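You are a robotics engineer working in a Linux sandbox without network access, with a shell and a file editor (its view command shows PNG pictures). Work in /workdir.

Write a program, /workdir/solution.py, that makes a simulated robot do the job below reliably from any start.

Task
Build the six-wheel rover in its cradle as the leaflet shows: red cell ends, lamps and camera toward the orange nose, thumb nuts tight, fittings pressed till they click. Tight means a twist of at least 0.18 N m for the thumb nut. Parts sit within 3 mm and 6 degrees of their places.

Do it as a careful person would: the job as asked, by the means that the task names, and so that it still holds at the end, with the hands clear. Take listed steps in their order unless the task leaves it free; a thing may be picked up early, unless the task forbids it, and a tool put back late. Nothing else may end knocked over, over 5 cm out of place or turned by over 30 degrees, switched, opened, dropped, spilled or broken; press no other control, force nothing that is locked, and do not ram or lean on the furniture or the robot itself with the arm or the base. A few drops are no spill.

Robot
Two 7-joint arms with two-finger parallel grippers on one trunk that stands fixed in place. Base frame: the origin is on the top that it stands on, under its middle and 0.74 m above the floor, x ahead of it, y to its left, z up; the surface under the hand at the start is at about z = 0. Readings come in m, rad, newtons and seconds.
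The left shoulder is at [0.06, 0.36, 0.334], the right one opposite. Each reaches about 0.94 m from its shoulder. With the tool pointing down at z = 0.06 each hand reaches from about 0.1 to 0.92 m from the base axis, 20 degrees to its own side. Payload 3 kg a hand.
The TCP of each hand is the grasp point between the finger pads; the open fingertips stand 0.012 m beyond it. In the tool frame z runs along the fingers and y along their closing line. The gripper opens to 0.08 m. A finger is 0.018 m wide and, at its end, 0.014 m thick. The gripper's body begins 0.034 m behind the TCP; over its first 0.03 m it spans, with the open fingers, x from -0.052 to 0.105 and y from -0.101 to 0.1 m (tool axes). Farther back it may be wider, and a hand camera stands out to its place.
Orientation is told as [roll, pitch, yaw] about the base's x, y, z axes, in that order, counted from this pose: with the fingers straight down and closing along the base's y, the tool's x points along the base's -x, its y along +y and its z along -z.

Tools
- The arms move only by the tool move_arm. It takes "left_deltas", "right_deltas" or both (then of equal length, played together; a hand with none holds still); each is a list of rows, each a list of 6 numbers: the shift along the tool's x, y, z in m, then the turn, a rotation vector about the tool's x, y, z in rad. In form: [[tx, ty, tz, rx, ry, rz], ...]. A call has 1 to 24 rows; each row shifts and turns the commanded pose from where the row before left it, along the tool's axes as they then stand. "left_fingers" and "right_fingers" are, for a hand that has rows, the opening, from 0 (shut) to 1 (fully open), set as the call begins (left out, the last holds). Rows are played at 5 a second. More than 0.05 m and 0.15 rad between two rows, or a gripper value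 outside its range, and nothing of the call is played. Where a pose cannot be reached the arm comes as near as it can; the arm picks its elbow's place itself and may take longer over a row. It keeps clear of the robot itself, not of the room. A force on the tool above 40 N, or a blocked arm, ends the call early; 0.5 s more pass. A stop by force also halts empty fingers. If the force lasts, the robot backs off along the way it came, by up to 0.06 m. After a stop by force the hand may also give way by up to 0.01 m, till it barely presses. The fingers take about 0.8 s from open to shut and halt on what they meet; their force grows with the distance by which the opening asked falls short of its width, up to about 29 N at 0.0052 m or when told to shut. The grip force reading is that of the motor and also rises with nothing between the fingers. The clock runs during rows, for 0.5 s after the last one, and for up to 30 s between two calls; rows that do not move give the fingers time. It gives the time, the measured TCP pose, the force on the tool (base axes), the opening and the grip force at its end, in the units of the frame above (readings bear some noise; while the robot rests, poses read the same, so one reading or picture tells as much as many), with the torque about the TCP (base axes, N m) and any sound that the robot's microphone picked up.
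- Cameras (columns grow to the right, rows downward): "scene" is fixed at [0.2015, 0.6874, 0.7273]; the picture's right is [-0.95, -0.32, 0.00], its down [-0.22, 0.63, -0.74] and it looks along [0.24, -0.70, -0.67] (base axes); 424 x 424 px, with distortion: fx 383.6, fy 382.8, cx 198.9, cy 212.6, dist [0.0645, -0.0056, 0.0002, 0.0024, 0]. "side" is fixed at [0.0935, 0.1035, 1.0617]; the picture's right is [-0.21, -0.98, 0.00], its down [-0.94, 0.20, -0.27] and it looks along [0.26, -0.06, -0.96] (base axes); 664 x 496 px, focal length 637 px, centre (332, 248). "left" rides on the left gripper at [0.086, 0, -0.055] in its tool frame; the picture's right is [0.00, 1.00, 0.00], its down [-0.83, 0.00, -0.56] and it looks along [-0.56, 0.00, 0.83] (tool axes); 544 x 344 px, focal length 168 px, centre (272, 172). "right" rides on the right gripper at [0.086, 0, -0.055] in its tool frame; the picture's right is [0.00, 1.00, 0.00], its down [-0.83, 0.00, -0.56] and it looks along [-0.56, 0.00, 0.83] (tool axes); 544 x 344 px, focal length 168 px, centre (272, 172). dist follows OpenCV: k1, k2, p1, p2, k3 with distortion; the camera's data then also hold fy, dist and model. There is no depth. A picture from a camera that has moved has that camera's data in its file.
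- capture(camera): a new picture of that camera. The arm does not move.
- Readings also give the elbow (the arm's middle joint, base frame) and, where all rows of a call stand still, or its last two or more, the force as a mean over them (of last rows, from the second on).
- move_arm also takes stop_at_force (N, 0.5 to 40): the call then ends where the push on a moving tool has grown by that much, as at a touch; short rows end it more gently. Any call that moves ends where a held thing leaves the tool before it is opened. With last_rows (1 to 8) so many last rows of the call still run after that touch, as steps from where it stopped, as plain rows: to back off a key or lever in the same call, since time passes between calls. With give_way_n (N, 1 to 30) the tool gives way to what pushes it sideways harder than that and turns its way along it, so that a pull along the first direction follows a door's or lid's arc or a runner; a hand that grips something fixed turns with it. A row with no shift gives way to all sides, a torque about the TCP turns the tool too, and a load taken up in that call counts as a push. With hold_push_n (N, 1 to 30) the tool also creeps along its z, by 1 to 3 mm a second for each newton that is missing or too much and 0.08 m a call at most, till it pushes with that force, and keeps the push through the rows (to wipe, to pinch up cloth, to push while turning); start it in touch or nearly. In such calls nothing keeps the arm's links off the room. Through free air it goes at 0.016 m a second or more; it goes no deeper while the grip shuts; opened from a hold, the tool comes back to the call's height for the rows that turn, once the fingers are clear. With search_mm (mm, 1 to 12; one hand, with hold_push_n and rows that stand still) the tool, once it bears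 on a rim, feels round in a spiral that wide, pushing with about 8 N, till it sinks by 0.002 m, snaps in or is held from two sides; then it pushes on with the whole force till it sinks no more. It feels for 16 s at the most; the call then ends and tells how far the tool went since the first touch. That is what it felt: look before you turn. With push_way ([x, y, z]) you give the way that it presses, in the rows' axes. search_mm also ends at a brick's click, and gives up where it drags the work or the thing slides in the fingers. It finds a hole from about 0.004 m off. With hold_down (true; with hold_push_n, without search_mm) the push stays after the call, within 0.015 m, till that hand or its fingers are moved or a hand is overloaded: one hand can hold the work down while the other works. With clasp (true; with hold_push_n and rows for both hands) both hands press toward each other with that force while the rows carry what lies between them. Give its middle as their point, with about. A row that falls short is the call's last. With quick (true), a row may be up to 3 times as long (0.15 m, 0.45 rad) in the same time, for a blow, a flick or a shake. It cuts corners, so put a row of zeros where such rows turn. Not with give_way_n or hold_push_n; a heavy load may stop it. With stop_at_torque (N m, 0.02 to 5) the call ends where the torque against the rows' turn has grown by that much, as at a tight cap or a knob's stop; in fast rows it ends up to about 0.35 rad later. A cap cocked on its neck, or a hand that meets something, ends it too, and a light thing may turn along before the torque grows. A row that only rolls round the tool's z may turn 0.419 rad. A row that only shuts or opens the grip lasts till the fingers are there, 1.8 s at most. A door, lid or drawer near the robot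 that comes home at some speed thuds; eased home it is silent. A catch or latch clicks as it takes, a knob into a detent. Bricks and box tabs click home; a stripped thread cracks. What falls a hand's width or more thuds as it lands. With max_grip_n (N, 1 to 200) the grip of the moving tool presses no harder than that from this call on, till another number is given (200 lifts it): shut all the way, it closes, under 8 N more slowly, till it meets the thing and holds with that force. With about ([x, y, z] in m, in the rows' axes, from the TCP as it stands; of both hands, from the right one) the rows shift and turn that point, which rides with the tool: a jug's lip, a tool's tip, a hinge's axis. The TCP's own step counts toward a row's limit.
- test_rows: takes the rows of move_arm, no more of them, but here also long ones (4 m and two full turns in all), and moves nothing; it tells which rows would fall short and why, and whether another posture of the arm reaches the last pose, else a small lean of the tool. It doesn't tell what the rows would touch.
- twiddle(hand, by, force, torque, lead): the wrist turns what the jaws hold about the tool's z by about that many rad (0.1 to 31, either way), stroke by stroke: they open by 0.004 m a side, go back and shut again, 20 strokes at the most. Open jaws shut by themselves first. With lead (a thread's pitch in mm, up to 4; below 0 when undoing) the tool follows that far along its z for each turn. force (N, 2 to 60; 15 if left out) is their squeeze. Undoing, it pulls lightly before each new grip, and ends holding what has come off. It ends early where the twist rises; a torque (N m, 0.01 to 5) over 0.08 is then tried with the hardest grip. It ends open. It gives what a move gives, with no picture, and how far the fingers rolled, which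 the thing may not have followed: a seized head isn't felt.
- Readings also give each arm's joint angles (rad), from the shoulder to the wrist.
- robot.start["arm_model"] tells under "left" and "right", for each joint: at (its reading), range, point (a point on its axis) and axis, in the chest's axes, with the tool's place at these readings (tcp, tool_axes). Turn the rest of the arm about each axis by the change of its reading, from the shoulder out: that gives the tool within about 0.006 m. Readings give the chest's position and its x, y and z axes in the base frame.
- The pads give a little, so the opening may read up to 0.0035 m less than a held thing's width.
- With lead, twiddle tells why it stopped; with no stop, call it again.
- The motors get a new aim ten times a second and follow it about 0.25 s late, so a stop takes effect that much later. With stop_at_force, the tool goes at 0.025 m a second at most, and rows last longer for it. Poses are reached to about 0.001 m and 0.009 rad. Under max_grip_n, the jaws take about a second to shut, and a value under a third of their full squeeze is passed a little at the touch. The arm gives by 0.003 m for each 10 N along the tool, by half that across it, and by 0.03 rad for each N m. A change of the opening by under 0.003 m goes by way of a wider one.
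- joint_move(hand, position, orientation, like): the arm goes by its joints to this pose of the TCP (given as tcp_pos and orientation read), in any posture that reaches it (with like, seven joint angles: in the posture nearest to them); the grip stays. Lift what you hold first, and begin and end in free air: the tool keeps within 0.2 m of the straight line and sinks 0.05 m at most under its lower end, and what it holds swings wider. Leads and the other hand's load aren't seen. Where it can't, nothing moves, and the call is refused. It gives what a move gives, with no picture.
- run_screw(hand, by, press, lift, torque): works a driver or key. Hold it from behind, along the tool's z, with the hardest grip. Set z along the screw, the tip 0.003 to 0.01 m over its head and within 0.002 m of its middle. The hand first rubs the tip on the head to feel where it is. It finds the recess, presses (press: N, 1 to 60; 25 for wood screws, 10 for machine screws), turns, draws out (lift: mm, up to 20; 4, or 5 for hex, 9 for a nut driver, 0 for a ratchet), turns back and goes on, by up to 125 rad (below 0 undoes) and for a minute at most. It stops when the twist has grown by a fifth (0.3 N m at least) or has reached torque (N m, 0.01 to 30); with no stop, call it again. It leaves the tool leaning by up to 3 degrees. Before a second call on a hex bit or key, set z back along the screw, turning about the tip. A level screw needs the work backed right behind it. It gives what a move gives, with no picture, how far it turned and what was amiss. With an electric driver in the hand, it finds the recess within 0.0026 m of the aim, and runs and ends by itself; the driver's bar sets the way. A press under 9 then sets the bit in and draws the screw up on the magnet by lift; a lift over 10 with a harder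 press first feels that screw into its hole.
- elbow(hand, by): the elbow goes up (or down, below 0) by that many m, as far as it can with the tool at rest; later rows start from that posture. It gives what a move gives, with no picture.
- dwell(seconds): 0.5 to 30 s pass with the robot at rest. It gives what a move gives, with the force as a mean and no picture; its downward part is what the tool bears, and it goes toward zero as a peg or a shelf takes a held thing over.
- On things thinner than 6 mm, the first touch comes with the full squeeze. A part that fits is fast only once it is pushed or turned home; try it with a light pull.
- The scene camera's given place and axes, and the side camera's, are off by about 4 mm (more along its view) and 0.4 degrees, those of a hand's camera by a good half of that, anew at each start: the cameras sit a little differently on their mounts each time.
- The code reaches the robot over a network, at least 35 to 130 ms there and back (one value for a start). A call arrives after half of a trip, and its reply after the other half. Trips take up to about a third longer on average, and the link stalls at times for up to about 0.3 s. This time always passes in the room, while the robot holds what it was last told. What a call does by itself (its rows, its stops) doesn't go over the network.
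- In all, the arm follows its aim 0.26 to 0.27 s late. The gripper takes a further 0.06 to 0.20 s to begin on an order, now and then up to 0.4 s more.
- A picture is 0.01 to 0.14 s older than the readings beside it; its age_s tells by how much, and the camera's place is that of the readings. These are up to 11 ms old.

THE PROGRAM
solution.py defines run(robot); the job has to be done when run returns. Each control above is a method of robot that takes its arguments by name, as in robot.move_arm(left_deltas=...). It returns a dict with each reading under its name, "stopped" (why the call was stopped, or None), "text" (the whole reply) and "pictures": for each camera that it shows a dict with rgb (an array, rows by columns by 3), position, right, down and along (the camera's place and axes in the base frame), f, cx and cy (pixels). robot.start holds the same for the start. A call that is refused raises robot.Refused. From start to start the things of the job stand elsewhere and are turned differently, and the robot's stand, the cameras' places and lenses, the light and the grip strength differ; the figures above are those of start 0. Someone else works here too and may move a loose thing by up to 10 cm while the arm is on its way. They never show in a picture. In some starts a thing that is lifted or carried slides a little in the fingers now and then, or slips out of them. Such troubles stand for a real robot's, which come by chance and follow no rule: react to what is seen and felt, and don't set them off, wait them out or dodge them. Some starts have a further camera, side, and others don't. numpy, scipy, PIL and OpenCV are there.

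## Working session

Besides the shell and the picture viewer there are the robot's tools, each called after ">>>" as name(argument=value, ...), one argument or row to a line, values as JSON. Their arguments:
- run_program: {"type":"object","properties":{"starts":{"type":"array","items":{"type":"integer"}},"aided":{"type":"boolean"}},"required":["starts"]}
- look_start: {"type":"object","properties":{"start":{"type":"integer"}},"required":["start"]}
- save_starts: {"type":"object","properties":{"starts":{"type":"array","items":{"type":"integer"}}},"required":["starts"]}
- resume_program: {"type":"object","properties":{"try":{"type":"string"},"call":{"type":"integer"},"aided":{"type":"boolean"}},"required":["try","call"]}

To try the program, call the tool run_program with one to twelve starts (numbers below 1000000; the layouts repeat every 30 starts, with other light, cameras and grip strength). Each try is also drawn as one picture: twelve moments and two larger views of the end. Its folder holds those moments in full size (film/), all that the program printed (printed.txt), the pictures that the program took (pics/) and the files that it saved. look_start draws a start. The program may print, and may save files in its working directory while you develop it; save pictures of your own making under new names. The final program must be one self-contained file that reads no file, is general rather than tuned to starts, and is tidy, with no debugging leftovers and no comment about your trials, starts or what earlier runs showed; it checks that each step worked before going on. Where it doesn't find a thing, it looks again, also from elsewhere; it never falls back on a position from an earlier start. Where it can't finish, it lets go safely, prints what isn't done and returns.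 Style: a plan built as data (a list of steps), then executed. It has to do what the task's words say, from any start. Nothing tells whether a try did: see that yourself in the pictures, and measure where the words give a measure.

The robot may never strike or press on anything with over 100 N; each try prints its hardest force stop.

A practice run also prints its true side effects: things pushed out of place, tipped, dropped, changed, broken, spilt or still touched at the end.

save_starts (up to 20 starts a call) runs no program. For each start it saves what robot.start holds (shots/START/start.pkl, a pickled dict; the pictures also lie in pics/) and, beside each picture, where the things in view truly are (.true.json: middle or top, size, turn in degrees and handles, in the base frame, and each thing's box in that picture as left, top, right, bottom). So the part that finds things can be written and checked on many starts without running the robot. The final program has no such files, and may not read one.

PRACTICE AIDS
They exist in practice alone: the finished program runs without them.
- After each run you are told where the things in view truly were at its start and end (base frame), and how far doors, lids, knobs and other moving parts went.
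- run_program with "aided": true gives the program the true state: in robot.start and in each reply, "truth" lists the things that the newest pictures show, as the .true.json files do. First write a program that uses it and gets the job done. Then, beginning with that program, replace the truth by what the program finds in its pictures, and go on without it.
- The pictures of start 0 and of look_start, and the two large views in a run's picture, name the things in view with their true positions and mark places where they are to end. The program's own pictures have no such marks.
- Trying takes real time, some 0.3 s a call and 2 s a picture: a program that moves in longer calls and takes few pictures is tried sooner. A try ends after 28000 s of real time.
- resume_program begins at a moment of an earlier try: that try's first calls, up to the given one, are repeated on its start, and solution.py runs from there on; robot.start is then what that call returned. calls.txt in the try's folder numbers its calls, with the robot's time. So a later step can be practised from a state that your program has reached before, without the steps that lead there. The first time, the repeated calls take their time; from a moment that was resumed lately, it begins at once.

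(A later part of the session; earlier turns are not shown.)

```bash
cd /workdir; cat src/s2_models.py
```

```text
from s1_geometry import *  # SECTION

# ======================================================================================
# What the things look like.  The world frame is the cradle's: origin on the table under
# the middle of the chassis, x toward the nose, z up.  A part's own frame has its origin
# in the middle of its foot and, once the part is built in, its x toward the nose.
# ======================================================================================

MAT_TOP, PLATE_TOP, BLOCK_TOP, DECK_FOOT, DECK_TOP = 10.0, 36.0, 48.0, 63.0, 67.0
BOTH = (1, -1)


def pegs(colour, spots, z):
    return [s for at in spots for s in (rod(colour, 2.45, (z, z + 7), at), rod(colour, (2.45, 1.5), (z + 7, z + 9), at))]


def holes(spots, z=0.0, radius=3.0):
    return [rod('black', radius, (z - 0.05, z + 0.05), at) for at in spots]


def chassis_solids():
    z = PLATE_TOP
    solids = [box('teal', 104.7, 49.9, (z - 5.5, z))]
    for side, colour in ((1, 'blue'), (-1, 'yellow')):
        solids += pegs(colour, [(x + 9 * e, 36 * side) for x in (-70, 0, 70) for e in BOTH], z)
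    for e, colour in ((1, 'orange'), (-1, 'teal')):
        solids += [box(colour, (104.7 * e, 139.8 * e), 24.8, (z - 5.5, BLOCK_TOP)),
                   rod('teal', 7, (z, DECK_FOOT), (96 * e, 0)),
                   rod('steel', 3, (DECK_FOOT, z + 41), (96 * e, 0)),
                   rod('steel', (3, 2), (z + 41, z + 44), (96 * e, 0), sharp=False)]
        solids += pegs(colour, [(128 * e, 14), (128 * e, -14)], BLOCK_TOP)
        solids += [box('teal', (92.2 * e, 99.8 * e), (34.2 * f, 41.8 * f), (z, DECK_FOOT)) for f in BOTH]
        for x in (18 * e, 62 * e):
            solids += [box('black', (x - 2.5, x + 2.5), 12.2, (z, z + 4), sharp=False)]
            solids += [box('black', (x - 2.5, x + 2.5), (9.5 * f, 12.2 * f), (z, z + 8.3)) for f in BOTH]
    for x, colour in ((74.3, 'red'), (-5.6, 'red'), (5.6, 'steel'), (-74.3, 'steel')):
        solids += [box(colour, (x - 0.6, x + 0.6), 6, (z, z + 15), sharp=False)]
    return solids


def cradle_solids():
    solids = [box('wood', 139.8, 47.9, (MAT_TOP, PLATE_TOP - 5.5))]
    return solids + [box('wood', (32.1 * e, 37.9 * e), (50.6 * f, 56.4 * f), (MAT_TOP, PLATE_TOP))
                     for e in BOTH for f in BOTH]


def ground_solids():
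    return [box('table', 645, (-500, 450), (-30, 0), sharp=False),
            box('mat', 379.5, (-124.6, 189), (0, MAT_TOP), sharp=False)]


def furniture_solids():
    """The rails and pins on the mat, the leaflet behind it, the bin and the cloth at its ends."""
    solids = [box('wood', (175.2 * e, 374.8 * e), (-37.8, -12.2), (MAT_TOP, 26.5)) for e in BOTH]
    solids += moved([box('paper', 210, (0, 297), (-3, 0))], pose((0, 208.8, 7.6), rot(60 * DEG * X)))
    solids += [box('bin', (-642, -402), (-115, 195), (0, 91), sharp=False)]
    return solids


def wheel_solids(colour):
    return [box(colour, 16.8, 12.8, (0, 23.8)), box('white', 9, 7.1, (23.8, 23.9)),
            rod('black', 28.4, (17, 35), (0, 11.3), 1), rod('mint', 17.8, (35, 36.3), (0, 11.3), 1),
            rod('black', 4, (12.8, 17), (0, 11.3), 1, sharp=False)] + holes([(9, 0), (-9, 0)])


def cell_solids():
    return [rod('green', 9, (-32, 20), (0, 9), 0), rod('red', 8.9, (20, 32), (0, 9), 0)]


def bumper_solids():
    return [box('black', 8.8, 27.8, (0, 15.8)), box('red', 6, 25, (15.8, 16))]


def lamp_solids():
    return ([box('cream', 8.85, 27.85, (0, 17.7))] + holes([(0, 14), (0, -14)])
            + [s for y in (-17, 0, 17) for s in (rod('steel', 3.5, (8.85, 11.2), (y, 9.7), 0, sharp=False),
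                                                 rod('yellow', 4.7, (11.2, 12.9), (y, 9.7), 0))])


def deck_solids():
    return ([box('cream', 112, 47, (0, 4)), box('orange', 29.6, 11.7, (4, 25.7)),
             rod('cream', 14.4, (4, 11.2), (60, -27)), rod('cream', 12.2, (11.2, 11.25), (60, -27))]
            + holes([(96, 0), (-96, 0)], 4, 3.4) + pegs('orange', [(14, 0), (-14, 0)], 25.7)
            + pegs('cream', [(56, 28), (68, 28), (-63.5, 27), (-64, -30)], 4))


def nut_solids():
    return [rod('orange', 12.1, (0, 12))] + holes([(0, 0)], 12) + holes([(0, 0)])


def canister_solids():
    return [rod('steel', 11.6, (0, 26)), rod('red', 12.3, (26, 32.5))]


def panel_solids():
    return [box('black', 22.7, 11.5, (0, 10.5)), box('white', 37.6, 27.7, (10.5, 17.5)), box('navy', 35, 25.2, (17.5, 17.6))]


def mast_solids():
    return ([box('cream', 11.9, 8.9, (0, 11)), box('cream', 5.7, 5.7, (11, 78)), box('cream', 10.9, 7.9, (78, 81))]
            + pegs('cream', [(6, 0), (-6, 0)], 81) + holes([(6, 0), (-6, 0)]))


def whip_solids():
    return [rod('black', 9, (0, 17.5)), rod('black', 2, (17.5, 70)), rod('red', 3.4, (70, 77), sharp=False)]


def dish_solids():
    return [rod('white', 9.8, (0, 20)), rod('white', 4.5, (20, 25), sharp=False),
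            rod('white', (9, 21), (25, 33), sharp=False), rod('white', 21.2, (33, 35.3)),
            rod('white', 1.5, (35.3, 43), sharp=False), rod('white', 3, (43, 45), sharp=False)] + holes([(0, 0)])


def camera_solids():
    return ([box('teal', 11.9, 20.9, (0, 21.6))] + holes([(6, 0), (-6, 0)])
            + [s for f in BOTH for s in (rod('cream', 7.2, (11.9, 16), (10.5 * f, 12), 0),
                                         rod('black', 4.8, (16, 16.1), (10.5 * f, 12), 0))])


def finger_solids(opening):
    """Both fingers in the tool frame."""
    h = opening / 2
    return [box('hand', half, (h * e, (h + thick) * e), zs) for e in BOTH
            for half, thick, zs in ((9, 14.5, (-5, 12)), (9.5, 21, (-16, -5)), (10.5, 26.5, (-36, -16)))]


def palm_solids():
    """The gripper's body with the camera, in the tool frame."""
    return [box('hand', 21, 101, (-50, -34)), box('hand', 32, 103, (-110, -50)), box('hand', (-52, -30), 17, (-90, -42)),
            box('hand', (68, 105), 18, (-78, -38)), box('hand', (30, 90), 15, (-110, -58))]
```

```bash
cd /workdir; cat src/s3_vision.py; cat src/s4_arm.py
```

```text
from s2_models import *  # SECTION

# ======================================================================================
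# Pictures: drawing what is expected in them, and measuring a thing's pose by its edges.
# ======================================================================================


@dataclass(eq=False)
class Body:
    """A shape at a place in the world."""
    shape: Shape
    place: np.ndarray


def camera_pose(picture):
    axes = np.stack([picture['right'], picture['down'], picture['along']], 1)
    return pose(1000 * np.array(picture['position']), rot(rotvec(axes)))


class View:
    """One picture of a hand's camera."""

    def __init__(self, hand, picture):
        self.hand, self.opening = hand, hand.opening
        self.rgb = picture['rgb'].astype(np.float32)
        self.height, self.width = self.rgb.shape[:2]
        self.focal, self.centre = picture['f'], np.array([picture['cx'], picture['cy']]) - 0.5
        self.reported = shifted(camera_pose(picture), -hand.camera_bias)
        self.free = self.clear_of_gripper()

    @property
    def camera(self):
        return self.hand.base @ self.reported @ self.hand.mount_error

    @property
    def tool(self):
        return self.hand.base @ self.reported @ inv(self.hand.mount)

    def clear_of_gripper(self):
        gripper = Shape(finger_solids(self.opening) + palm_solids()[:2])
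        _, index = self.draw([Body(gripper, self.tool)])
        free = cv2.erode((index < 0).astype(np.uint8), np.ones((7, 7), np.uint8), borderValue=0)
        return free > 0

    def pixels(self, points):
        """Pixels and depths of points given in the camera's frame."""
        depth = np.maximum(points[..., 2], 1e-3)
        return points[..., :2] / depth[..., None] * self.focal + self.centre, depth

    def project(self, points):
        return self.pixels(apply(inv(self.camera), points))

    def rays(self, pixels):
        return unit(np.c_[(pixels - self.centre) / self.focal, np.ones(len(pixels))])

    def read(self, image, pixels):
        """The image's values at the pixels; those outside it read its border."""
        u, v = np.moveaxis(np.rint(pixels).clip(0, [self.width - 1, self.height - 1]).astype(np.intp), -1, 0)
        return image[v, u]

    def draw(self, bodies):
        """Inverse depth and the number of the nearest solid (-1: none) at every pixel."""
        nearness = np.zeros((self.height, self.width), np.float32)
        index = np.full(nearness.shape, -1, np.int16)
        xs = ((np.arange(self.width) - self.centre[0]) / self.focal).astype(np.float32)
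        ys = ((np.arange(self.height) - self.centre[1]) / self.focal).astype(np.float32)[:, None]
        numbers = itertools.count()
        for body in bodies:
            shape, eye = body.shape, inv(body.place) @ self.camera
            corners, depths = self.pixels(apply(inv(eye), shape.corners))
            boxes = np.c_[corners.min(1), corners.max(1) + 2].clip(0, [self.width, self.height] * 2).astype(int)
            boxes[depths.min(1) < 1] = 0, 0, self.width, self.height
            room = shape.offsets - shape.normals @ eye[:3, 3]
            slopes = (shape.normals @ eye[:3, :3] / np.where(room == 0, 1e-6, room)[..., None]).astype(np.float32)
            for solid, (u0, v0, u1, v1), planes, sides, depth, number in zip(shape.solids, boxes, slopes, room, depths, numbers):
                if u0 >= u1 or v0 >= v1 or depth.max() < 1 or sides.min() >= 0:
                    continue
                entry, leave = np.inf, np.float32(0)
                for (a, b, c), side in zip(planes[:None if solid.is_round else 6], sides):
                    w = a * xs[u0:u1] + (b * ys[v0:v1] + c)
                    entry, leave = (np.minimum(entry, w), leave) if side < 0 else (entry, np.maximum(leave, w))
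                hit = (entry > leave) & (entry > nearness[v0:v1, u0:u1])
                nearness[v0:v1, u0:u1][hit], index[v0:v1, u0:u1][hit] = entry[hit], number
        return nearness, index

    def edges_of(self, body, cover, spacing):
        """The body's edges that should show: points, tangents (in its frame) and weights.

        cover is the inverse depth of whatever else may stand in front of it."""
        shape, eye = body.shape, inv(body.place) @ self.camera
        origin = eye[:3, 3]
        step = spacing * np.linalg.norm(origin - shape.centres, axis=1).clip(60).mean() / self.focal
        points, tangents, owner = shape.outline(origin, step)
        pixels, depth = self.pixels(apply(inv(eye), points))
        keep = np.nonzero((depth > 20) & self.read(self.free, pixels) & (self.read(cover, pixels) * (depth - 4) < 1))[0]
        away = points[keep] - origin
        keep = keep[shape.cast(origin, unit(away))[0] > np.linalg.norm(away, axis=1) - 0.8]
        points, tangents, owner, pixels = points[keep], tangents[keep], owner[keep], pixels[keep]
        across = self.across(inv(eye), points, tangents)
        sides = [shape.cast(origin, self.rays(pixels + s * across) @ eye[:3, :3].T)[1:] for s in (-2.5, -1.2, 1.2, 2.5)]
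        colours = np.array([s.colour for s in shape.solids] + ['none'])
        far_a, near_a, near_b, far_b = (colours[solid] for solid, _ in sides)
        crease = (sides[1][1] * sides[2][1]).sum(1) < 0.5
        keep = (((sides[1][0] == owner) | (sides[2][0] == owner)) & ((near_a != near_b) | crease)
                & (far_a == near_a) & (far_b == near_b))
        return points[keep], tangents[keep], np.where(near_a != near_b, 1.0, 0.5)[keep]

    def across(self, to_camera, points, tangents):
        along = unit(self.pixels(apply(to_camera, points + 0.1 * tangents))[0] - self.pixels(apply(to_camera, points))[0])
        return np.c_[-along[:, 1], along[:, 0]]

    def edge_rows(self, to_camera, edges, reach):
        """For each edge point: how it moves with the camera's seat (6) and with the thing (6), how far off
        the picture's edge lies, how clear that is, and its weight."""
        points, tangents, weights = edges
        seen = apply(to_camera, points)
        (pixels, depth), across = self.pixels(seen), self.across(to_camera, points, tangents)
        slope = np.c_[across, -(across * seen[:, :2]).sum(1) / depth] * (self.focal / depth)[:, None]
        own = slope @ to_camera[:3, :3]
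        miss, clear = self.nearest_edge(pixels, across, reach)
        return np.c_[-slope, np.cross(slope, seen), own, np.cross(points, own), miss, clear, weights]

    def nearest_edge(self, pixels, across, reach):
        """How far across from each pixel the picture has an edge, and how clear that edge is (0 to 1)."""
        steps = np.arange(-reach - 1.5, reach + 1.6, 0.5)
        grid = pixels[:, None] + steps[:, None] * across[:, None]
        profile = 0
        for aside in (-0.8, 0, 0.8):
            at = (grid + aside * np.c_[across[:, 1], -across[:, 0]][:, None]).astype(np.float32)
            profile = profile + cv2.remap(self.rgb, at[..., 0], at[..., 1], cv2.INTER_CUBIC) / 3
        profile = profile.clip(1, 255)
        level = profile.mean((1, 2), keepdims=True)
        light = level * (profile / level) ** 2.2 / 2.2
        slope, steps = np.linalg.norm(light[:, 4:] - light[:, :-4], axis=2), steps[2:-2]
        peak = (slope[:, 1:-1] > slope[:, 2:]) & (slope[:, 1:-1] >= slope[:, :-2])
        merit = peak * slope[:, 1:-1] ** 0.7 * np.exp(-0.5 * (steps[1:-1] / (0.6 * reach)) ** 2)
        row, best = np.arange(len(pixels)), merit.argmax(1) + 1
        a, b, c = (slope[row, best + k] for k in (-1, 0, 1))
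        return (steps[best] + 0.25 * (a - c) / np.minimum(a - 2 * b + c, -1e-6),
                (merit.max(1) > 0) * np.clip((b - 4) / 20, 0, 1))


def stiffness(shift, turn):
    """The weight of a belief that a pose is right within so many mm and degrees."""
    return np.diag(1 / np.r_[np.broadcast_to(shift, 3), np.broadcast_to(turn, 3) * DEG] ** 2)


def robust_step(rows, prior, drift, reach):
    """The correction that fits most of the measured edges, and the share of them that it fits."""
    jacobian, (miss, clear, weights) = rows[:, :-3], rows[:, -3:].T
    step = np.zeros(len(prior))
    for width in (0.8, 0.6, 0.4, 0.3, 0.3):
        w = clear * weights / (1 + ((miss - jacobian @ step) / (width * reach)) ** 2) ** 2
        step = np.linalg.solve(jacobian.T @ (jacobian * w[:, None]) + prior, jacobian.T @ (w * miss) - prior @ drift)
    return step, np.average((np.abs(miss - jacobian @ step) < 0.7) * np.minimum(1, 4 * clear), weights=weights)


def fit_edges(body, views, covers, belief, reaches=(4, 3, 2, 1.5), spacing=2.0):
    """The body's place that best matches the pictures' edges, and the share of its edges that were found."""
    place, support, edges, drawn_at = body.place, 0.0, None, None
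    for reach in reaches:
        if drawn_at is None or np.any(np.array(gap(drawn_at, place)) > (2, 0.06)):
            edges, drawn_at = [v.edges_of(Body(body.shape, place), c, spacing) for v, c in zip(views, covers)], place
        rows = [v.edge_rows(inv(v.camera) @ place, e, reach)[:, 6:] for v, e in zip(views, edges) if len(e[0])]
        if not rows:
            break
        step, support = robust_step(np.concatenate(rows), belief, untwist(inv(body.place) @ place), reach)
        place = place @ twist(step)
    return place, support


def calibrate(hand, views, shape):
    """Corrects the seat of the hand's camera, and the hand's idea of the world, from pictures of the shape
    that stands at the world's origin.  Returns the share of edges that were found."""
    prior = linalg.block_diag(stiffness(5, 0.4), stiffness((20, 20, 0.001), (0.001, 0.001, 5)))
    for k, reach in enumerate((8, 8, 6, 6, 4, 4, 3, 3, 2, 2, 1.5, 1.5)):
        if k % 4 == 0:
            edges = [v.edges_of(Body(shape, pose()), np.zeros(v.free.shape), 3) for v in views]
        rows = [v.edge_rows(inv(v.camera), e, reach) for v, e in zip(views, edges) if len(e[0])]
        step, support = robust_step(np.concatenate(rows), prior, np.r_[untwist(hand.mount_error), np.zeros(6)], reach)
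        hand.mount_error, hand.base = hand.mount_error @ twist(step[:6]), inv(twist(step[6:])) @ hand.base
    return support
from s3_vision import *  # SECTION

# ======================================================================================
# The arms.
# ======================================================================================

ROW_SHIFT, ROW_TURN, ROWS_PER_CALL = 48.0, 0.145, 24
FULL_OPENING = 80.0
CAMERA_SEAT = 85.65, 0.0, -54.5


class Trouble(Exception):
    """A step did not go as it should."""


class Arm:
    """Kinematics of one arm in the robot's base frame, for many postures at once."""

    def __init__(self, model, chest):
        self.at = np.array(model['at'])
        self.low, self.high = np.array(model['range']).T
        self.points, self.axes = apply(chest, 1000 * np.array(model['point'])), unit(model['axis']) @ chest[:3, :3].T
        self.tool = chest @ pose(1000 * np.array(model['tcp']), rot(rotvec(np.array(model['tool_axes']).T)))
        self.cross = np.array([np.cross(np.eye(3), a) for a in self.axes])

    def forward(self, joints):
        """A point on each joint's axis, the axes, and the tool's pose."""
        turn = (joints - self.at)[..., None, None]
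        turns = np.eye(3) + np.sin(turn) * self.cross + (1 - np.cos(turn)) * (self.cross @ self.cross)
        r, t, points, axes = np.tile(np.eye(3), (len(joints), 1, 1)), 0, [], []
        for j in range(7):
            points.append(r @ self.points[j] + t)
            axes.append(r @ self.axes[j])
            r = r @ turns[:, j]
            t = points[-1] - r @ self.points[j]
        return np.stack(points, 1), np.stack(axes, 1), pose(t, r) @ self.tool

    def natural(self, tools):
        """Elbow-up postures to begin the search for these poses with."""
        wrist = tools[:, :3, 3] - 200 * tools[:, :3, 2] - self.points[0]
        bearing = np.arctan2(wrist[:, 1], wrist[:, 0])
        upright = rot(np.cross(tools[:, :3, 2], -Z) / np.sinc(np.arccos(-tools[:, 2, 2].clip(-0.99, 1)) / np.pi)[:, None]) @ tools[:, :3, :3]
        side, middle = self.axes[0, 2], (self.low[6] + self.high[6]) / 2
        joints = np.tile([0, -0.2, 0, 2.1, 0, 1.2, 0], (len(tools), 1))
        joints[:, 0] = side * bearing
        roll = side * (bearing - np.arctan2(-upright[:, 0, 1], upright[:, 1, 1]))
        joints[:, 6] = (roll - middle + np.pi) % (2 * np.pi) - np.pi + middle
        return joints.clip(self.low + 0.2, self.high - 0.2)

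    def inverse(self, tools, joints=None, rounds=36):
        """Joint angles for the poses, and which of them are reached."""
        joints = self.natural(tools) if joints is None else np.array(np.broadcast_to(joints, (len(tools), 7)))
        low, high = self.low + 0.05, self.high - 0.05
        for k in range(rounds):
            points, axes, now = self.forward(joints)
            miss = np.c_[(tools - now)[:, :3, 3] / 1000, 0.3 * rotvec(tools[:, :3, :3] @ now[:, :3, :3].transpose(0, 2, 1))]
            jacobian = np.concatenate([np.cross(axes, now[:, None, :3, 3] - points) / 1000, 0.3 * axes], 2).transpose(0, 2, 1)
            room = np.minimum(joints - low, high - joints)
            ease = (0.1 * np.sign(low + high - 2 * joints) * (1 - room / 0.3).clip(0, 1)
                    - joints * [0, 0, 0.15, 0, 0.045, 0, 0]) * (k < rounds - 8)
            free = jacobian * (room / 0.15).clip(0.02, 1)[:, None]
            push = np.linalg.solve(free @ jacobian.transpose(0, 2, 1) + 2e-4 * np.eye(6), miss[..., None] - jacobian @ ease[..., None])
            step = ease + (free.transpose(0, 2, 1) @ push)[..., 0]
            joints = (joints + step * np.minimum(1, 0.4 / np.abs(step).max(1).clip(1e-9))[:, None]).clip(low, high)
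        return joints, np.linalg.norm(miss, axis=1) < 1e-3

    def room(self, joints):
        """How far the nearest joint is from the end of its range."""
        return np.minimum(joints - self.low, self.high - joints).min(-1)


class Hand:
    """One gripper with its arm and camera, moved in world coordinates."""

    def __init__(self, robot, name):
        start = robot.start
        self.robot, self.name = robot, name
        chest = pose(1000 * np.array(start['chest position']), np.array(start['chest axes']).T)
        self.arm = Arm(start['arm_model'][name], chest)
        self.base = pose()          # the robot's base frame in the world, as this arm reads it
        self.mount_error = pose()   # how the camera sits, against how it is said to
        self.note(start)
        camera = camera_pose(start['pictures'][name])
        self.mount = pose(CAMERA_SEAT, (inv(self.reported) @ camera)[:3, :3])
        self.camera_bias = (camera - self.reported @ self.mount)[:3, 3]

    def note(self, reply):
        def reading(key):
            return np.array(reply[f'{self.name}_{key}'], float)

        self.reported = pose(1000 * reading('tcp_pos'), Rotation.from_euler('xyz', reading('orientation')).as_matrix() @ TOOL_DOWN)
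        self.joints, self.opening = reading('joint angles'), 1000 * reading('opening')
        self.force = self.base[:3, :3] @ reading('ft_force')
        self.torque = self.base[:3, :3] @ reading('wrist_torque')
        self.stopped, self.text = reply.get('stopped'), reply['text']

    @property
    def pose(self):
        return self.base @ self.reported

    def look(self):
        return View(self, self.robot.capture(camera=self.name)['pictures'][self.name])

    def reach(self, tools, joints=None):
        return self.arm.inverse(inv(self.base) @ tools, joints)

    def rows(self, waypoints, step=ROW_SHIFT):
        poses = [self.pose]
        for goal in waypoints:
            shift, turn = gap(poses[-1], goal)
            n = int(np.ceil(max(shift / step, turn / ROW_TURN, 1e-6)))
            poses += list(between(poses[-1], goal, np.arange(1, n + 1) / n))
        poses = np.array(poses)
        return (untwist(inv(poses[:-1]) @ poses[1:]) / [1000, 1000, 1000, 1, 1, 1]).tolist() if len(poses) > 1 else []

    def move(self, waypoints=(), opening=None, still=0, step=ROW_SHIFT, **options):
        """Goes through the poses, then stands for so many rows.  Returns whether nothing stopped it."""
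        rows = self.rows(waypoints, step) + [[0.0] * 6] * still
        if opening is not None:
            options[f'{self.name}_fingers'] = float(np.clip(opening / FULL_OPENING, 0, 1))
        for k in range(0, len(rows), ROWS_PER_CALL):
            self.note(self.robot.move_arm(**{f'{self.name}_deltas': rows[k:k + ROWS_PER_CALL]}, **options))
            if self.stopped:
                return False
        return True

    def swing(self, tool, joints):
        """Goes by the joints; for free air only."""
        goal = inv(self.base) @ tool
        self.note(self.robot.joint_move(hand=self.name, position=(goal[:3, 3] / 1000).tolist(), like=joints.tolist(),
                                        orientation=Rotation.from_matrix(goal[:3, :3] @ TOOL_DOWN).as_euler('xyz').tolist()))
```

```bash
cd /workdir; cat dev/rec.py dev/exp.py dev/off.py; cat solution.py; cat tools/list.py
```

```text
"""development recorder: logs every call with its reply"""
import pickle,time,os,sys,numpy as np
STD=('left_','right_','chest','time_s','left joints','right joints')
def extra(r): return ' | '.join(l for l in r['text'].split('\n') if not l.startswith(STD+('stops so far',))).replace('the force on the tool changed by as much as was asked; the commanded pose now lies on the row\'s line, as far along as the tool got','force')
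class Rec:
    def __init__(s,robot,verbose=True):
        s.robot=robot; s.start=robot.start; s.Refused=robot.Refused; s.f=open('calls.pkl','wb'); s.n=0; s.npic=0; s.log=open('log.txt','w',buffering=1); s.t0=time.time(); s.t=0
        pickle.dump(('start',{},robot.start),s.f)
    def say(s,*a): print(*a,file=s.log)
    def __getattr__(s,name):
        fn=getattr(s.robot,name)
        def call(**kw):
            s.n+=1
            try: r=fn(**kw)
            except s.Refused as e:
                pickle.dump((name,kw,str(e)),s.f); s.say(f'#{s.n} {name} REFUSED',e); raise
            pickle.dump((name,kw,r),s.f); s.f.flush(); s.last=r
            if name=='capture': s.say(f'#{s.n} pic {s.npic}',kw['camera']); s.npic+=1; return r
            if name=='test_rows': s.say(f'#{s.n} test',r['text'][:200].replace('\n',' | ')); return r
            h=kw.get('hand') or ('left' if 'left_deltas' in kw else 'right' if 'right_deltas' in kw else getattr(s,'h','left')); s.h=h
            o=' '.join(f'{k}={len(v) if k.endswith("deltas") else np.round(v,3).tolist()}' for k,v in kw.items() if k not in('hand','like','position','orientation'))
            s.say(f'#{s.n} t={r["time_s"]} {name} {o.replace("_deltas","").replace(h+"_fingers","f")} ->',np.round(np.array(r[h+'_tcp_pos'])*1000,1).tolist(),'F',r[h+'_ft_force'],'op %.1f'%(1000*r[h+'_opening']),extra(r))
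            return r
        return call
def calls(d):
    f=open(d+'/calls.pkl','rb'); out=[]
    while True:
        try: out.append(pickle.load(f))
        except (EOFError,pickle.UnpicklingError): return out
"""helpers for mechanics experiments"""
import sys,re,os,json,pickle; sys.path[:0]=['/workdir/src','/workdir/dev']
from s4_arm import *
from rec import *
np.set_printoptions(suppress=True,precision=2,linewidth=160)
def station(n):
    T=[t for c in('side','scene','left','right') for t in json.load(open(f'/workdir/shots/{n%30}/pics/000_{c}.true.json'))['things'] if t['name']=='camera mast'][0]['centre']
    return pose((T[0]*1000-150,T[1]*1000+180,0),rot(-90*DEG*Z))
def tool(p,yaw=0,pitch=0,roll=0):
    """yaw 0: camera toward the robot (world -y)"""
    return pose(p,rot(Z*(90+yaw)*DEG)@rot(Y*pitch*DEG)@rot(X*roll*DEG)@TOOL_DOWN)
def show(T): return f'{T[:3,3].round(1)} {(Rotation.from_matrix(T[:3,:3]).as_euler("xyz")/DEG).round(1)}'
class Ex:
    def __init__(s,robot,resume=None):
        s.n=int(re.search(r'start(\d+)',os.getcwd()).group(1))
        if resume:
            c=calls(resume); st=dict(c[0][2]); st.update({k:v for k,v in robot.start.items() if k not in('pictures','arm_model')}); now=robot.start
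            s.rb=Rec(robot); s.rb.start=c[0][2]
        else: s.rb=Rec(robot)
        s.say=s.rb.say; s.H={h:Hand(s.rb,h) for h in('left','right')}; s.views=[]
        for h in s.H.values():
            h.base=inv(station(s.n))
            if resume: h.base,h.mount_error=pickle.load(open(f'/workdir/dev/cal{s.n}.pkl','rb'))[h.name]; h.note(now)
    def go(s,h,T,opening=None,still=1):
        q,ok=h.reach(T[None]); assert ok[0],'no ik'
        if opening is not None and abs(opening-h.opening)>3: h.move(opening=opening,still=1)
        h.swing(T,q[0]); s.say('  go err',np.array(gap(h.pose,T)).round(3),'dq',(h.joints-q[0]).round(2))
    def park(s,h):
        e=1 if h.name=='left' else -1
        if h.pose[2,3]<200: h.move([shifted(h.pose,Z*(200-h.pose[2,3]))])
        s.go(h,h.base@pose((200,e*660,380),rot(Z*e*1.0)@TOOL_DOWN),still=0)
    def look(s,h): v=h.look(); s.views.append(v); return v
    def calib(s,h):
        vs=[]; e=1 if h.name=='left' else -1
        for T in (tool((0,40,300),0,29),tool((-30*e,30,135),0,43),tool((20,0,135),-83,6),tool((40*e,20,135),0,-6),tool((-20,0,135),83,6)):
            s.go(h,T,still=2); vs.append(s.look(h))
        sh=Shape(chassis_solids()+cradle_solids())
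        s.say('calib',h.name,calibrate(h,vs,sh),untwist(h.mount_error))
        pickle.dump({k:(x.base,x.mount_error) for k,x in s.H.items()},open(f'/workdir/dev/cal{s.n}.pkl','wb'))
    def fit(s,shape,T,vs,belief=None,others=(),reaches=(6,6,4,4,3,2,1.5),name=''):
        cov=[cv2.dilate(v.draw(list(others))[0],np.ones((3,3))) for v in vs]
        T2,sup=fit_edges(Body(shape,T),vs,cov,stiffness(5,5) if belief is None else belief,reaches,2)
        s.sup=sup; s.say('  fit',name,show(T2),'sup %.2f'%sup,'moved',untwist(inv(T)@T2)/[1,1,1,DEG,DEG,DEG]); return T2
    def truth(s,name):
        s.say('  truth',[(t['centre'],t['yaw'],t['tilt']) for t in s.rb.last.get('truth',{}).get('things',[]) if name in t['name']] if isinstance(s.rb.last.get('truth'),dict) else [(t['centre'],t['yaw'],t['tilt']) for t in s.rb.last.get('truth',[]) if name in t['name']])
    def pick(x,h,name,shape,T,g,w,belief=None,again=None):
        G=T@g; x.go(h,shifted(G,Z*120),80,2); vs=[x.look(h)]; h.move([shifted(G,Z*50)],still=2); vs.append(x.look(h))
        T=x.fit(shape,T,vs,belief,name=name); G=T@g
        if x.sup<0.45:
            assert again; h.move([shifted(h.pose,Z*60)]); return x.pick(h,name,shape,again(T),g,w,belief)
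        h.move([shifted(G,Z*25)],min(80,w+10),still=1); h.move([G],stop_at_force=8); x.say('  at grasp',untwist(inv(G)@h.pose).round(3))
        h.move(opening=0,still=1); assert h.opening>3; held=inv(h.pose)@T; x.look(h)
        h.move([shifted(h.pose,Z*110)],still=2); v=x.look(h)
        held=inv(v.tool)@x.fit(shape,v.tool@held,[v],stiffness(0.7,2),name='held',reaches=(4,3,2,1.5)); return held
    def insert(x,h,name,shape,held,seat,w,err=(0,0,0),up=14,forces=(3,6,10,15,20),push=20,search=None,release=True):
        G=shifted(seat,err)@inv(held); x.go(h,shifted(G,Z*80)); h.move([shifted(G,Z*(up+14))],still=2); x.look(h)
        h.move([shifted(G,Z*up)],still=1); x.say('  hover',show(h.pose@held)); x.look(h)
        for f in forces:
            h.move([shifted(G,-Z*8)],stop_at_force=f,step=4); x.say('  part',show(inv(seat)@h.pose@held))
            if 'heard' in h.text: break
        if push: h.move(still=5,hold_push_n=push,push_way=(-h.pose[2,:3]).tolist(),**({'search_mm':search} if search else {})); x.say('  part',show(inv(seat)@h.pose@held),'tq',h.torque); x.look(h)
        if not release: return
        h.move(opening=min(80,w+8),still=3); h.move([shifted(h.pose,Z*50)],still=2); v=x.look(h); x.truth(name)
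        x.fit(shape,seat,[v],stiffness(1,3),name='seated'); h.move([shifted(h.pose,Z*60)])
    def press(x,h,p,yaw=0,forces=(3,8,15,25)):
        G=tool(np.array(p)+12*Z,yaw); x.go(h,shifted(G,Z*60),0); h.move([shifted(G,Z*16)],still=1)
        for f in forces:
            h.move([shifted(G,-Z*8)],stop_at_force=f,step=4); x.say('  tip',h.pose[:3,3]-G[:3,3])
            if 'heard' in h.text: break
        h.move([shifted(G,Z*90)])
    def things(x):
        t=x.rb.last.get('truth',[]); return t.get('things',[]) if isinstance(t,dict) else t
    def where(x,h,name,T,off,dyaw=0,yaw=0,z=130):
        x.go(h,tool(T[:3,3]*[1,1,0]+[0,0,z],yaw,5),80,1); x.look(h)
        c=[x.P(1000*np.array(t['centre']),t['yaw']+dyaw,off,t['tilt'] if 'wheel' in t['name'] else 0) for t in x.things() if name in t['name']]
        T2=min(c,key=lambda t:gap(t,T)[0]); x.say('  where',name,show(T2),gap(T,T2)[0].round(1)); return T2
    def touch(x,h,p,yaw=0):
        G=tool(np.array(p)+12*Z,yaw); x.go(h,shifted(G,Z*60),0); h.move([shifted(G,Z*12)],still=1)
        h.move([shifted(G,-Z*8)],stop_at_force=3,step=4); x.say('  tip',h.pose[:3,3]-G[:3,3])
        for f in (3,12): h.move(still=6,hold_push_n=f); x.say('  tip',f,h.pose[:3,3]-G[:3,3],'raw',h.reported[2,3]-12-p[2])
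        h.move([shifted(G,Z*90)])
    def P(x,c,yaw,off,tilt=0): return inv(station(x.n))@pose(c,rot(Z*yaw*DEG)@rot(X*tilt*DEG))@pose(-np.array(off))
def grasp(p,y,tilt=0): return pose(p,frame(-Z,y)@rot(Y*tilt*DEG))
def best(h,T,g):
    c=np.array([g,g@pose(r=rot(Z*np.pi))]); o=[h.reach(t@c) for t in T]; return c[np.argmax(np.min([h.arm.room(q)*k for q,k in o],0))]
"""offline helpers: recorded pictures as Views"""
import sys,glob,pickle,time,json; sys.path[:0]=['/workdir/src','/workdir/tools','/workdir/dev']
from s3_vision import *
np.set_printoptions(suppress=True,precision=2,linewidth=160)
def rd_pose(r,h): return pose(1000*np.array(r[h+'_tcp_pos']),Rotation.from_euler('xyz',r[h+'_orientation']).as_matrix()@TOOL_DOWN)
def pic_pose(p): return pose(1000*np.array(p['position']),rot(rotvec(np.stack([p['right'],p['down'],p['along']],1))))
class H:
    def __init__(s,name,n):
        st=pickle.load(open(f'/workdir/shots/{n%30}/start.pkl','rb'))
        s.name=name; s.opening=80; s.mount_error=pose(); s.base=pose()
def station(n):
    T=[t for c in('side','scene','left','right') for t in json.load(open(f'/workdir/shots/{n%30}/pics/000_{c}.true.json'))['things'] if t['name']=='camera mast'][0]['centre']
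    return pose((T[0]*1000-150,T[1]*1000+180,0),rot(-90*DEG*Z))
def load(run):
    d=glob.glob(f'/workdir/runs/{run}')[0]; n=int(d.split('start')[-1])
    S=pickle.load(open(d+'/shots.pkl','rb')); hands={h:H(h,n) for h in('left','right')}
    for h in hands.values():
        h.base=inv(station(n))
        M=[untwist(inv(rd_pose(s['read'],h.name))@pic_pose(s['pic'])) for s in S if s['cam']==h.name]
        if M:
            h.mount=pose((85.65,0,-54.5),twist(np.median(M,0))[:3,:3])
            h.camera_bias=np.median([(pic_pose(s['pic'])-rd_pose(s['read'],h.name)@h.mount)[:3,3] for s in S if s['cam']==h.name],0)
    V=[]
    for s in S:
        h=hands[s['cam']]; h.opening=1000*s['read'][h.name+'_opening']; v=View(h,s['pic']); v.tag=s['tag']; v.joints=np.array(s['read'][h.name+'_joint angles']); v.truth=s.get('truth'); V.append(v)
    return n,hands,V
def u8(v): return (255*(v.rgb/255.)**0.8).astype(np.uint8)
def over(v,bodies,sc=2,step=2.):
    im=cv2.resize(u8(v),None,fx=sc,fy=sc,interpolation=cv2.INTER_CUBIC)
    near,_=v.draw(bodies); near=cv2.erode(near,np.ones((3,3)))
    for b in bodies:
        eye=apply(inv(b.place),v.camera[:3,3]); 
        if not any(s.sharp for s in b.shape.solids): continue
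        P=apply(b.place,b.shape.outline(eye,step)[0]); uv,z=v.project(P)
        k=(z>10)&(v.read(near,uv)*(z-1.5)<1); uv=np.rint((uv[k]+0.5)*sc-0.5).astype(int); uv=uv[(uv>=0).all(1)&(uv<im.shape[1::-1]).all(1)]
        im[uv[:,1],uv[:,0]]=(255,255,0)
    return im
def zoom(v,c,half,n=240,bodies=(),step=None):
    C=v.camera; d=unit(c-C[:3,3]); D=np.linalg.norm(c-C[:3,3]); up=Z if abs(d[2])<0.97 else Y
    r=unit(np.cross(d,up)); dn=np.cross(d,r); g=(np.arange(n)-(n-1)/2)/(n/2)*half
    uv=v.project(c+g[None,:,None]*r+g[:,None,None]*dn)[0].astype(np.float32)
    im=cv2.remap(u8(v),uv[...,0],uv[...,1],cv2.INTER_CUBIC)
    for b in bodies:
        eye=apply(inv(b.place),C[:3,3]); P=np.concatenate([s.outline(eye,step or half/20)[0] for s in b.shape.solids])
        P=P[b.shape.cast(eye,unit(P-eye))[0]>np.linalg.norm(P-eye,axis=1)-0.8]; q=apply(b.place,P)-C[:3,3]
        uv=np.rint(np.c_[q@r,q@dn]/(q@d)[:,None]*D/half*n/2+(n-1)/2).astype(int); uv=uv[(uv>=0).all(1)&(uv<n).all(1)]
        im[uv[:,1],uv[:,0]]=(255,255,0)
    return im
def label(im,t): cv2.putText(im,str(t),(3,14),0,0.45,(255,0,255),1); return im
def save(rows,name='a'):
    rows=[r for r in rows if len(r)]
    W=max(sum(i.shape[1] for i in r) for r in rows)
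    cv2.imwrite(f'/workdir/v/{name}.png',np.vstack([np.pad(np.hstack(r),((0,0),(0,W-sum(i.shape[1] for i in r)),(0,0))) for r in rows])[:,:,::-1])
def grid(ims,cols,name='a'): save([ims[i:i+cols] for i in range(0,len(ims),cols)],name)
def calib(hands,V,tags=('high','cal'),show=True):
    sh=Shape(chassis_solids()+cradle_solids())
    for h in hands.values():
        vs=[v for v in V if v.hand is h and v.tag in tags]; t=time.time(); b=h.base
        s=calibrate(h,vs,sh); x=untwist(h.mount_error); y=untwist(b@inv(h.base))
        if show: print(h.name,'sup %.2f'%s,'mount',x[:3],x[3:]/DEG,'station',y[:3],y[3:]/DEG,'%.1fs'%(time.time()-t))
def replay(run,cal=None):
    from rec import calls
    from s4_arm import Hand
    d=glob.glob(f'/workdir/runs/{run}*')[0]; n=int(d.split('start')[-1]); C=calls(d)
    class Rb: start=C[0][2]
    hands={h:Hand(Rb,h) for h in('left','right')}; V=[]
    for h in hands.values(): h.base,h.mount_error=pickle.load(open(cal or f'/workdir/dev/cal{n}.pkl','rb'))[h.name]
    for k,(name,kw,r) in enumerate(C[1:]):
        if isinstance(r,str) or name=='test_rows': continue
        if name=='capture': v=View(hands[kw['camera']],r['pictures'][kw['camera']]); v.call=k+1; v.truth=r.get('truth'); V.append(v)
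        else:
            for h in hands.values(): h.note(r)
    return hands,V
import sys; sys.path.insert(0,'/workdir/dev')
from exp import *
def run(robot):
    x=Ex(robot,'/workdir/runs/010_start11'); L,R=x.H['left'],x.H['right']; P=x.P
    for k in range(2):
        L.note(x.rb.twiddle(hand='left',by=10,torque=0.25,lead=1.25,force=30)); x.say(show(L.pose),L.torque); x.look(L); x.truth('nut')
    L.move(opening=0,still=1)
    for k in range(5):
        L.move([L.pose@pose(r=rot(Z*0.05))],still=3); x.say(show(L.pose),L.torque,L.joints[6])
        if L.torque[2]>0.3: break
    x.look(L); x.truth('nut'); x.say(x.rb.last['text'],x.things())
    L.move(opening=40,still=1); L.move([shifted(L.pose,Z*40)],still=1); x.look(L)
import json,glob,collections
allt=collections.defaultdict(list)
for s in range(30):
    seen={}
    for c in ['side','scene','left','right']:
        for t in json.load(open(f'shots/{s}/pics/000_{c}.true.json'))['things']:
            seen[(t['name'],tuple(t['centre']))]=t
    for t in seen.values(): allt[t['name']].append((s,t))
for n,l in allt.items():
    print('==',n,len(l),set(tuple(t['size']) for s,t in l), set(k for s,t in l for k in t))
    print(' '.join(f"{s}:({t['centre'][0]*1000:.0f},{t['centre'][1]*1000:.0f},{t['centre'][2]*1000:.0f},y{t['yaw']:.0f},t{t['tilt']})" for s,t in l))
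```

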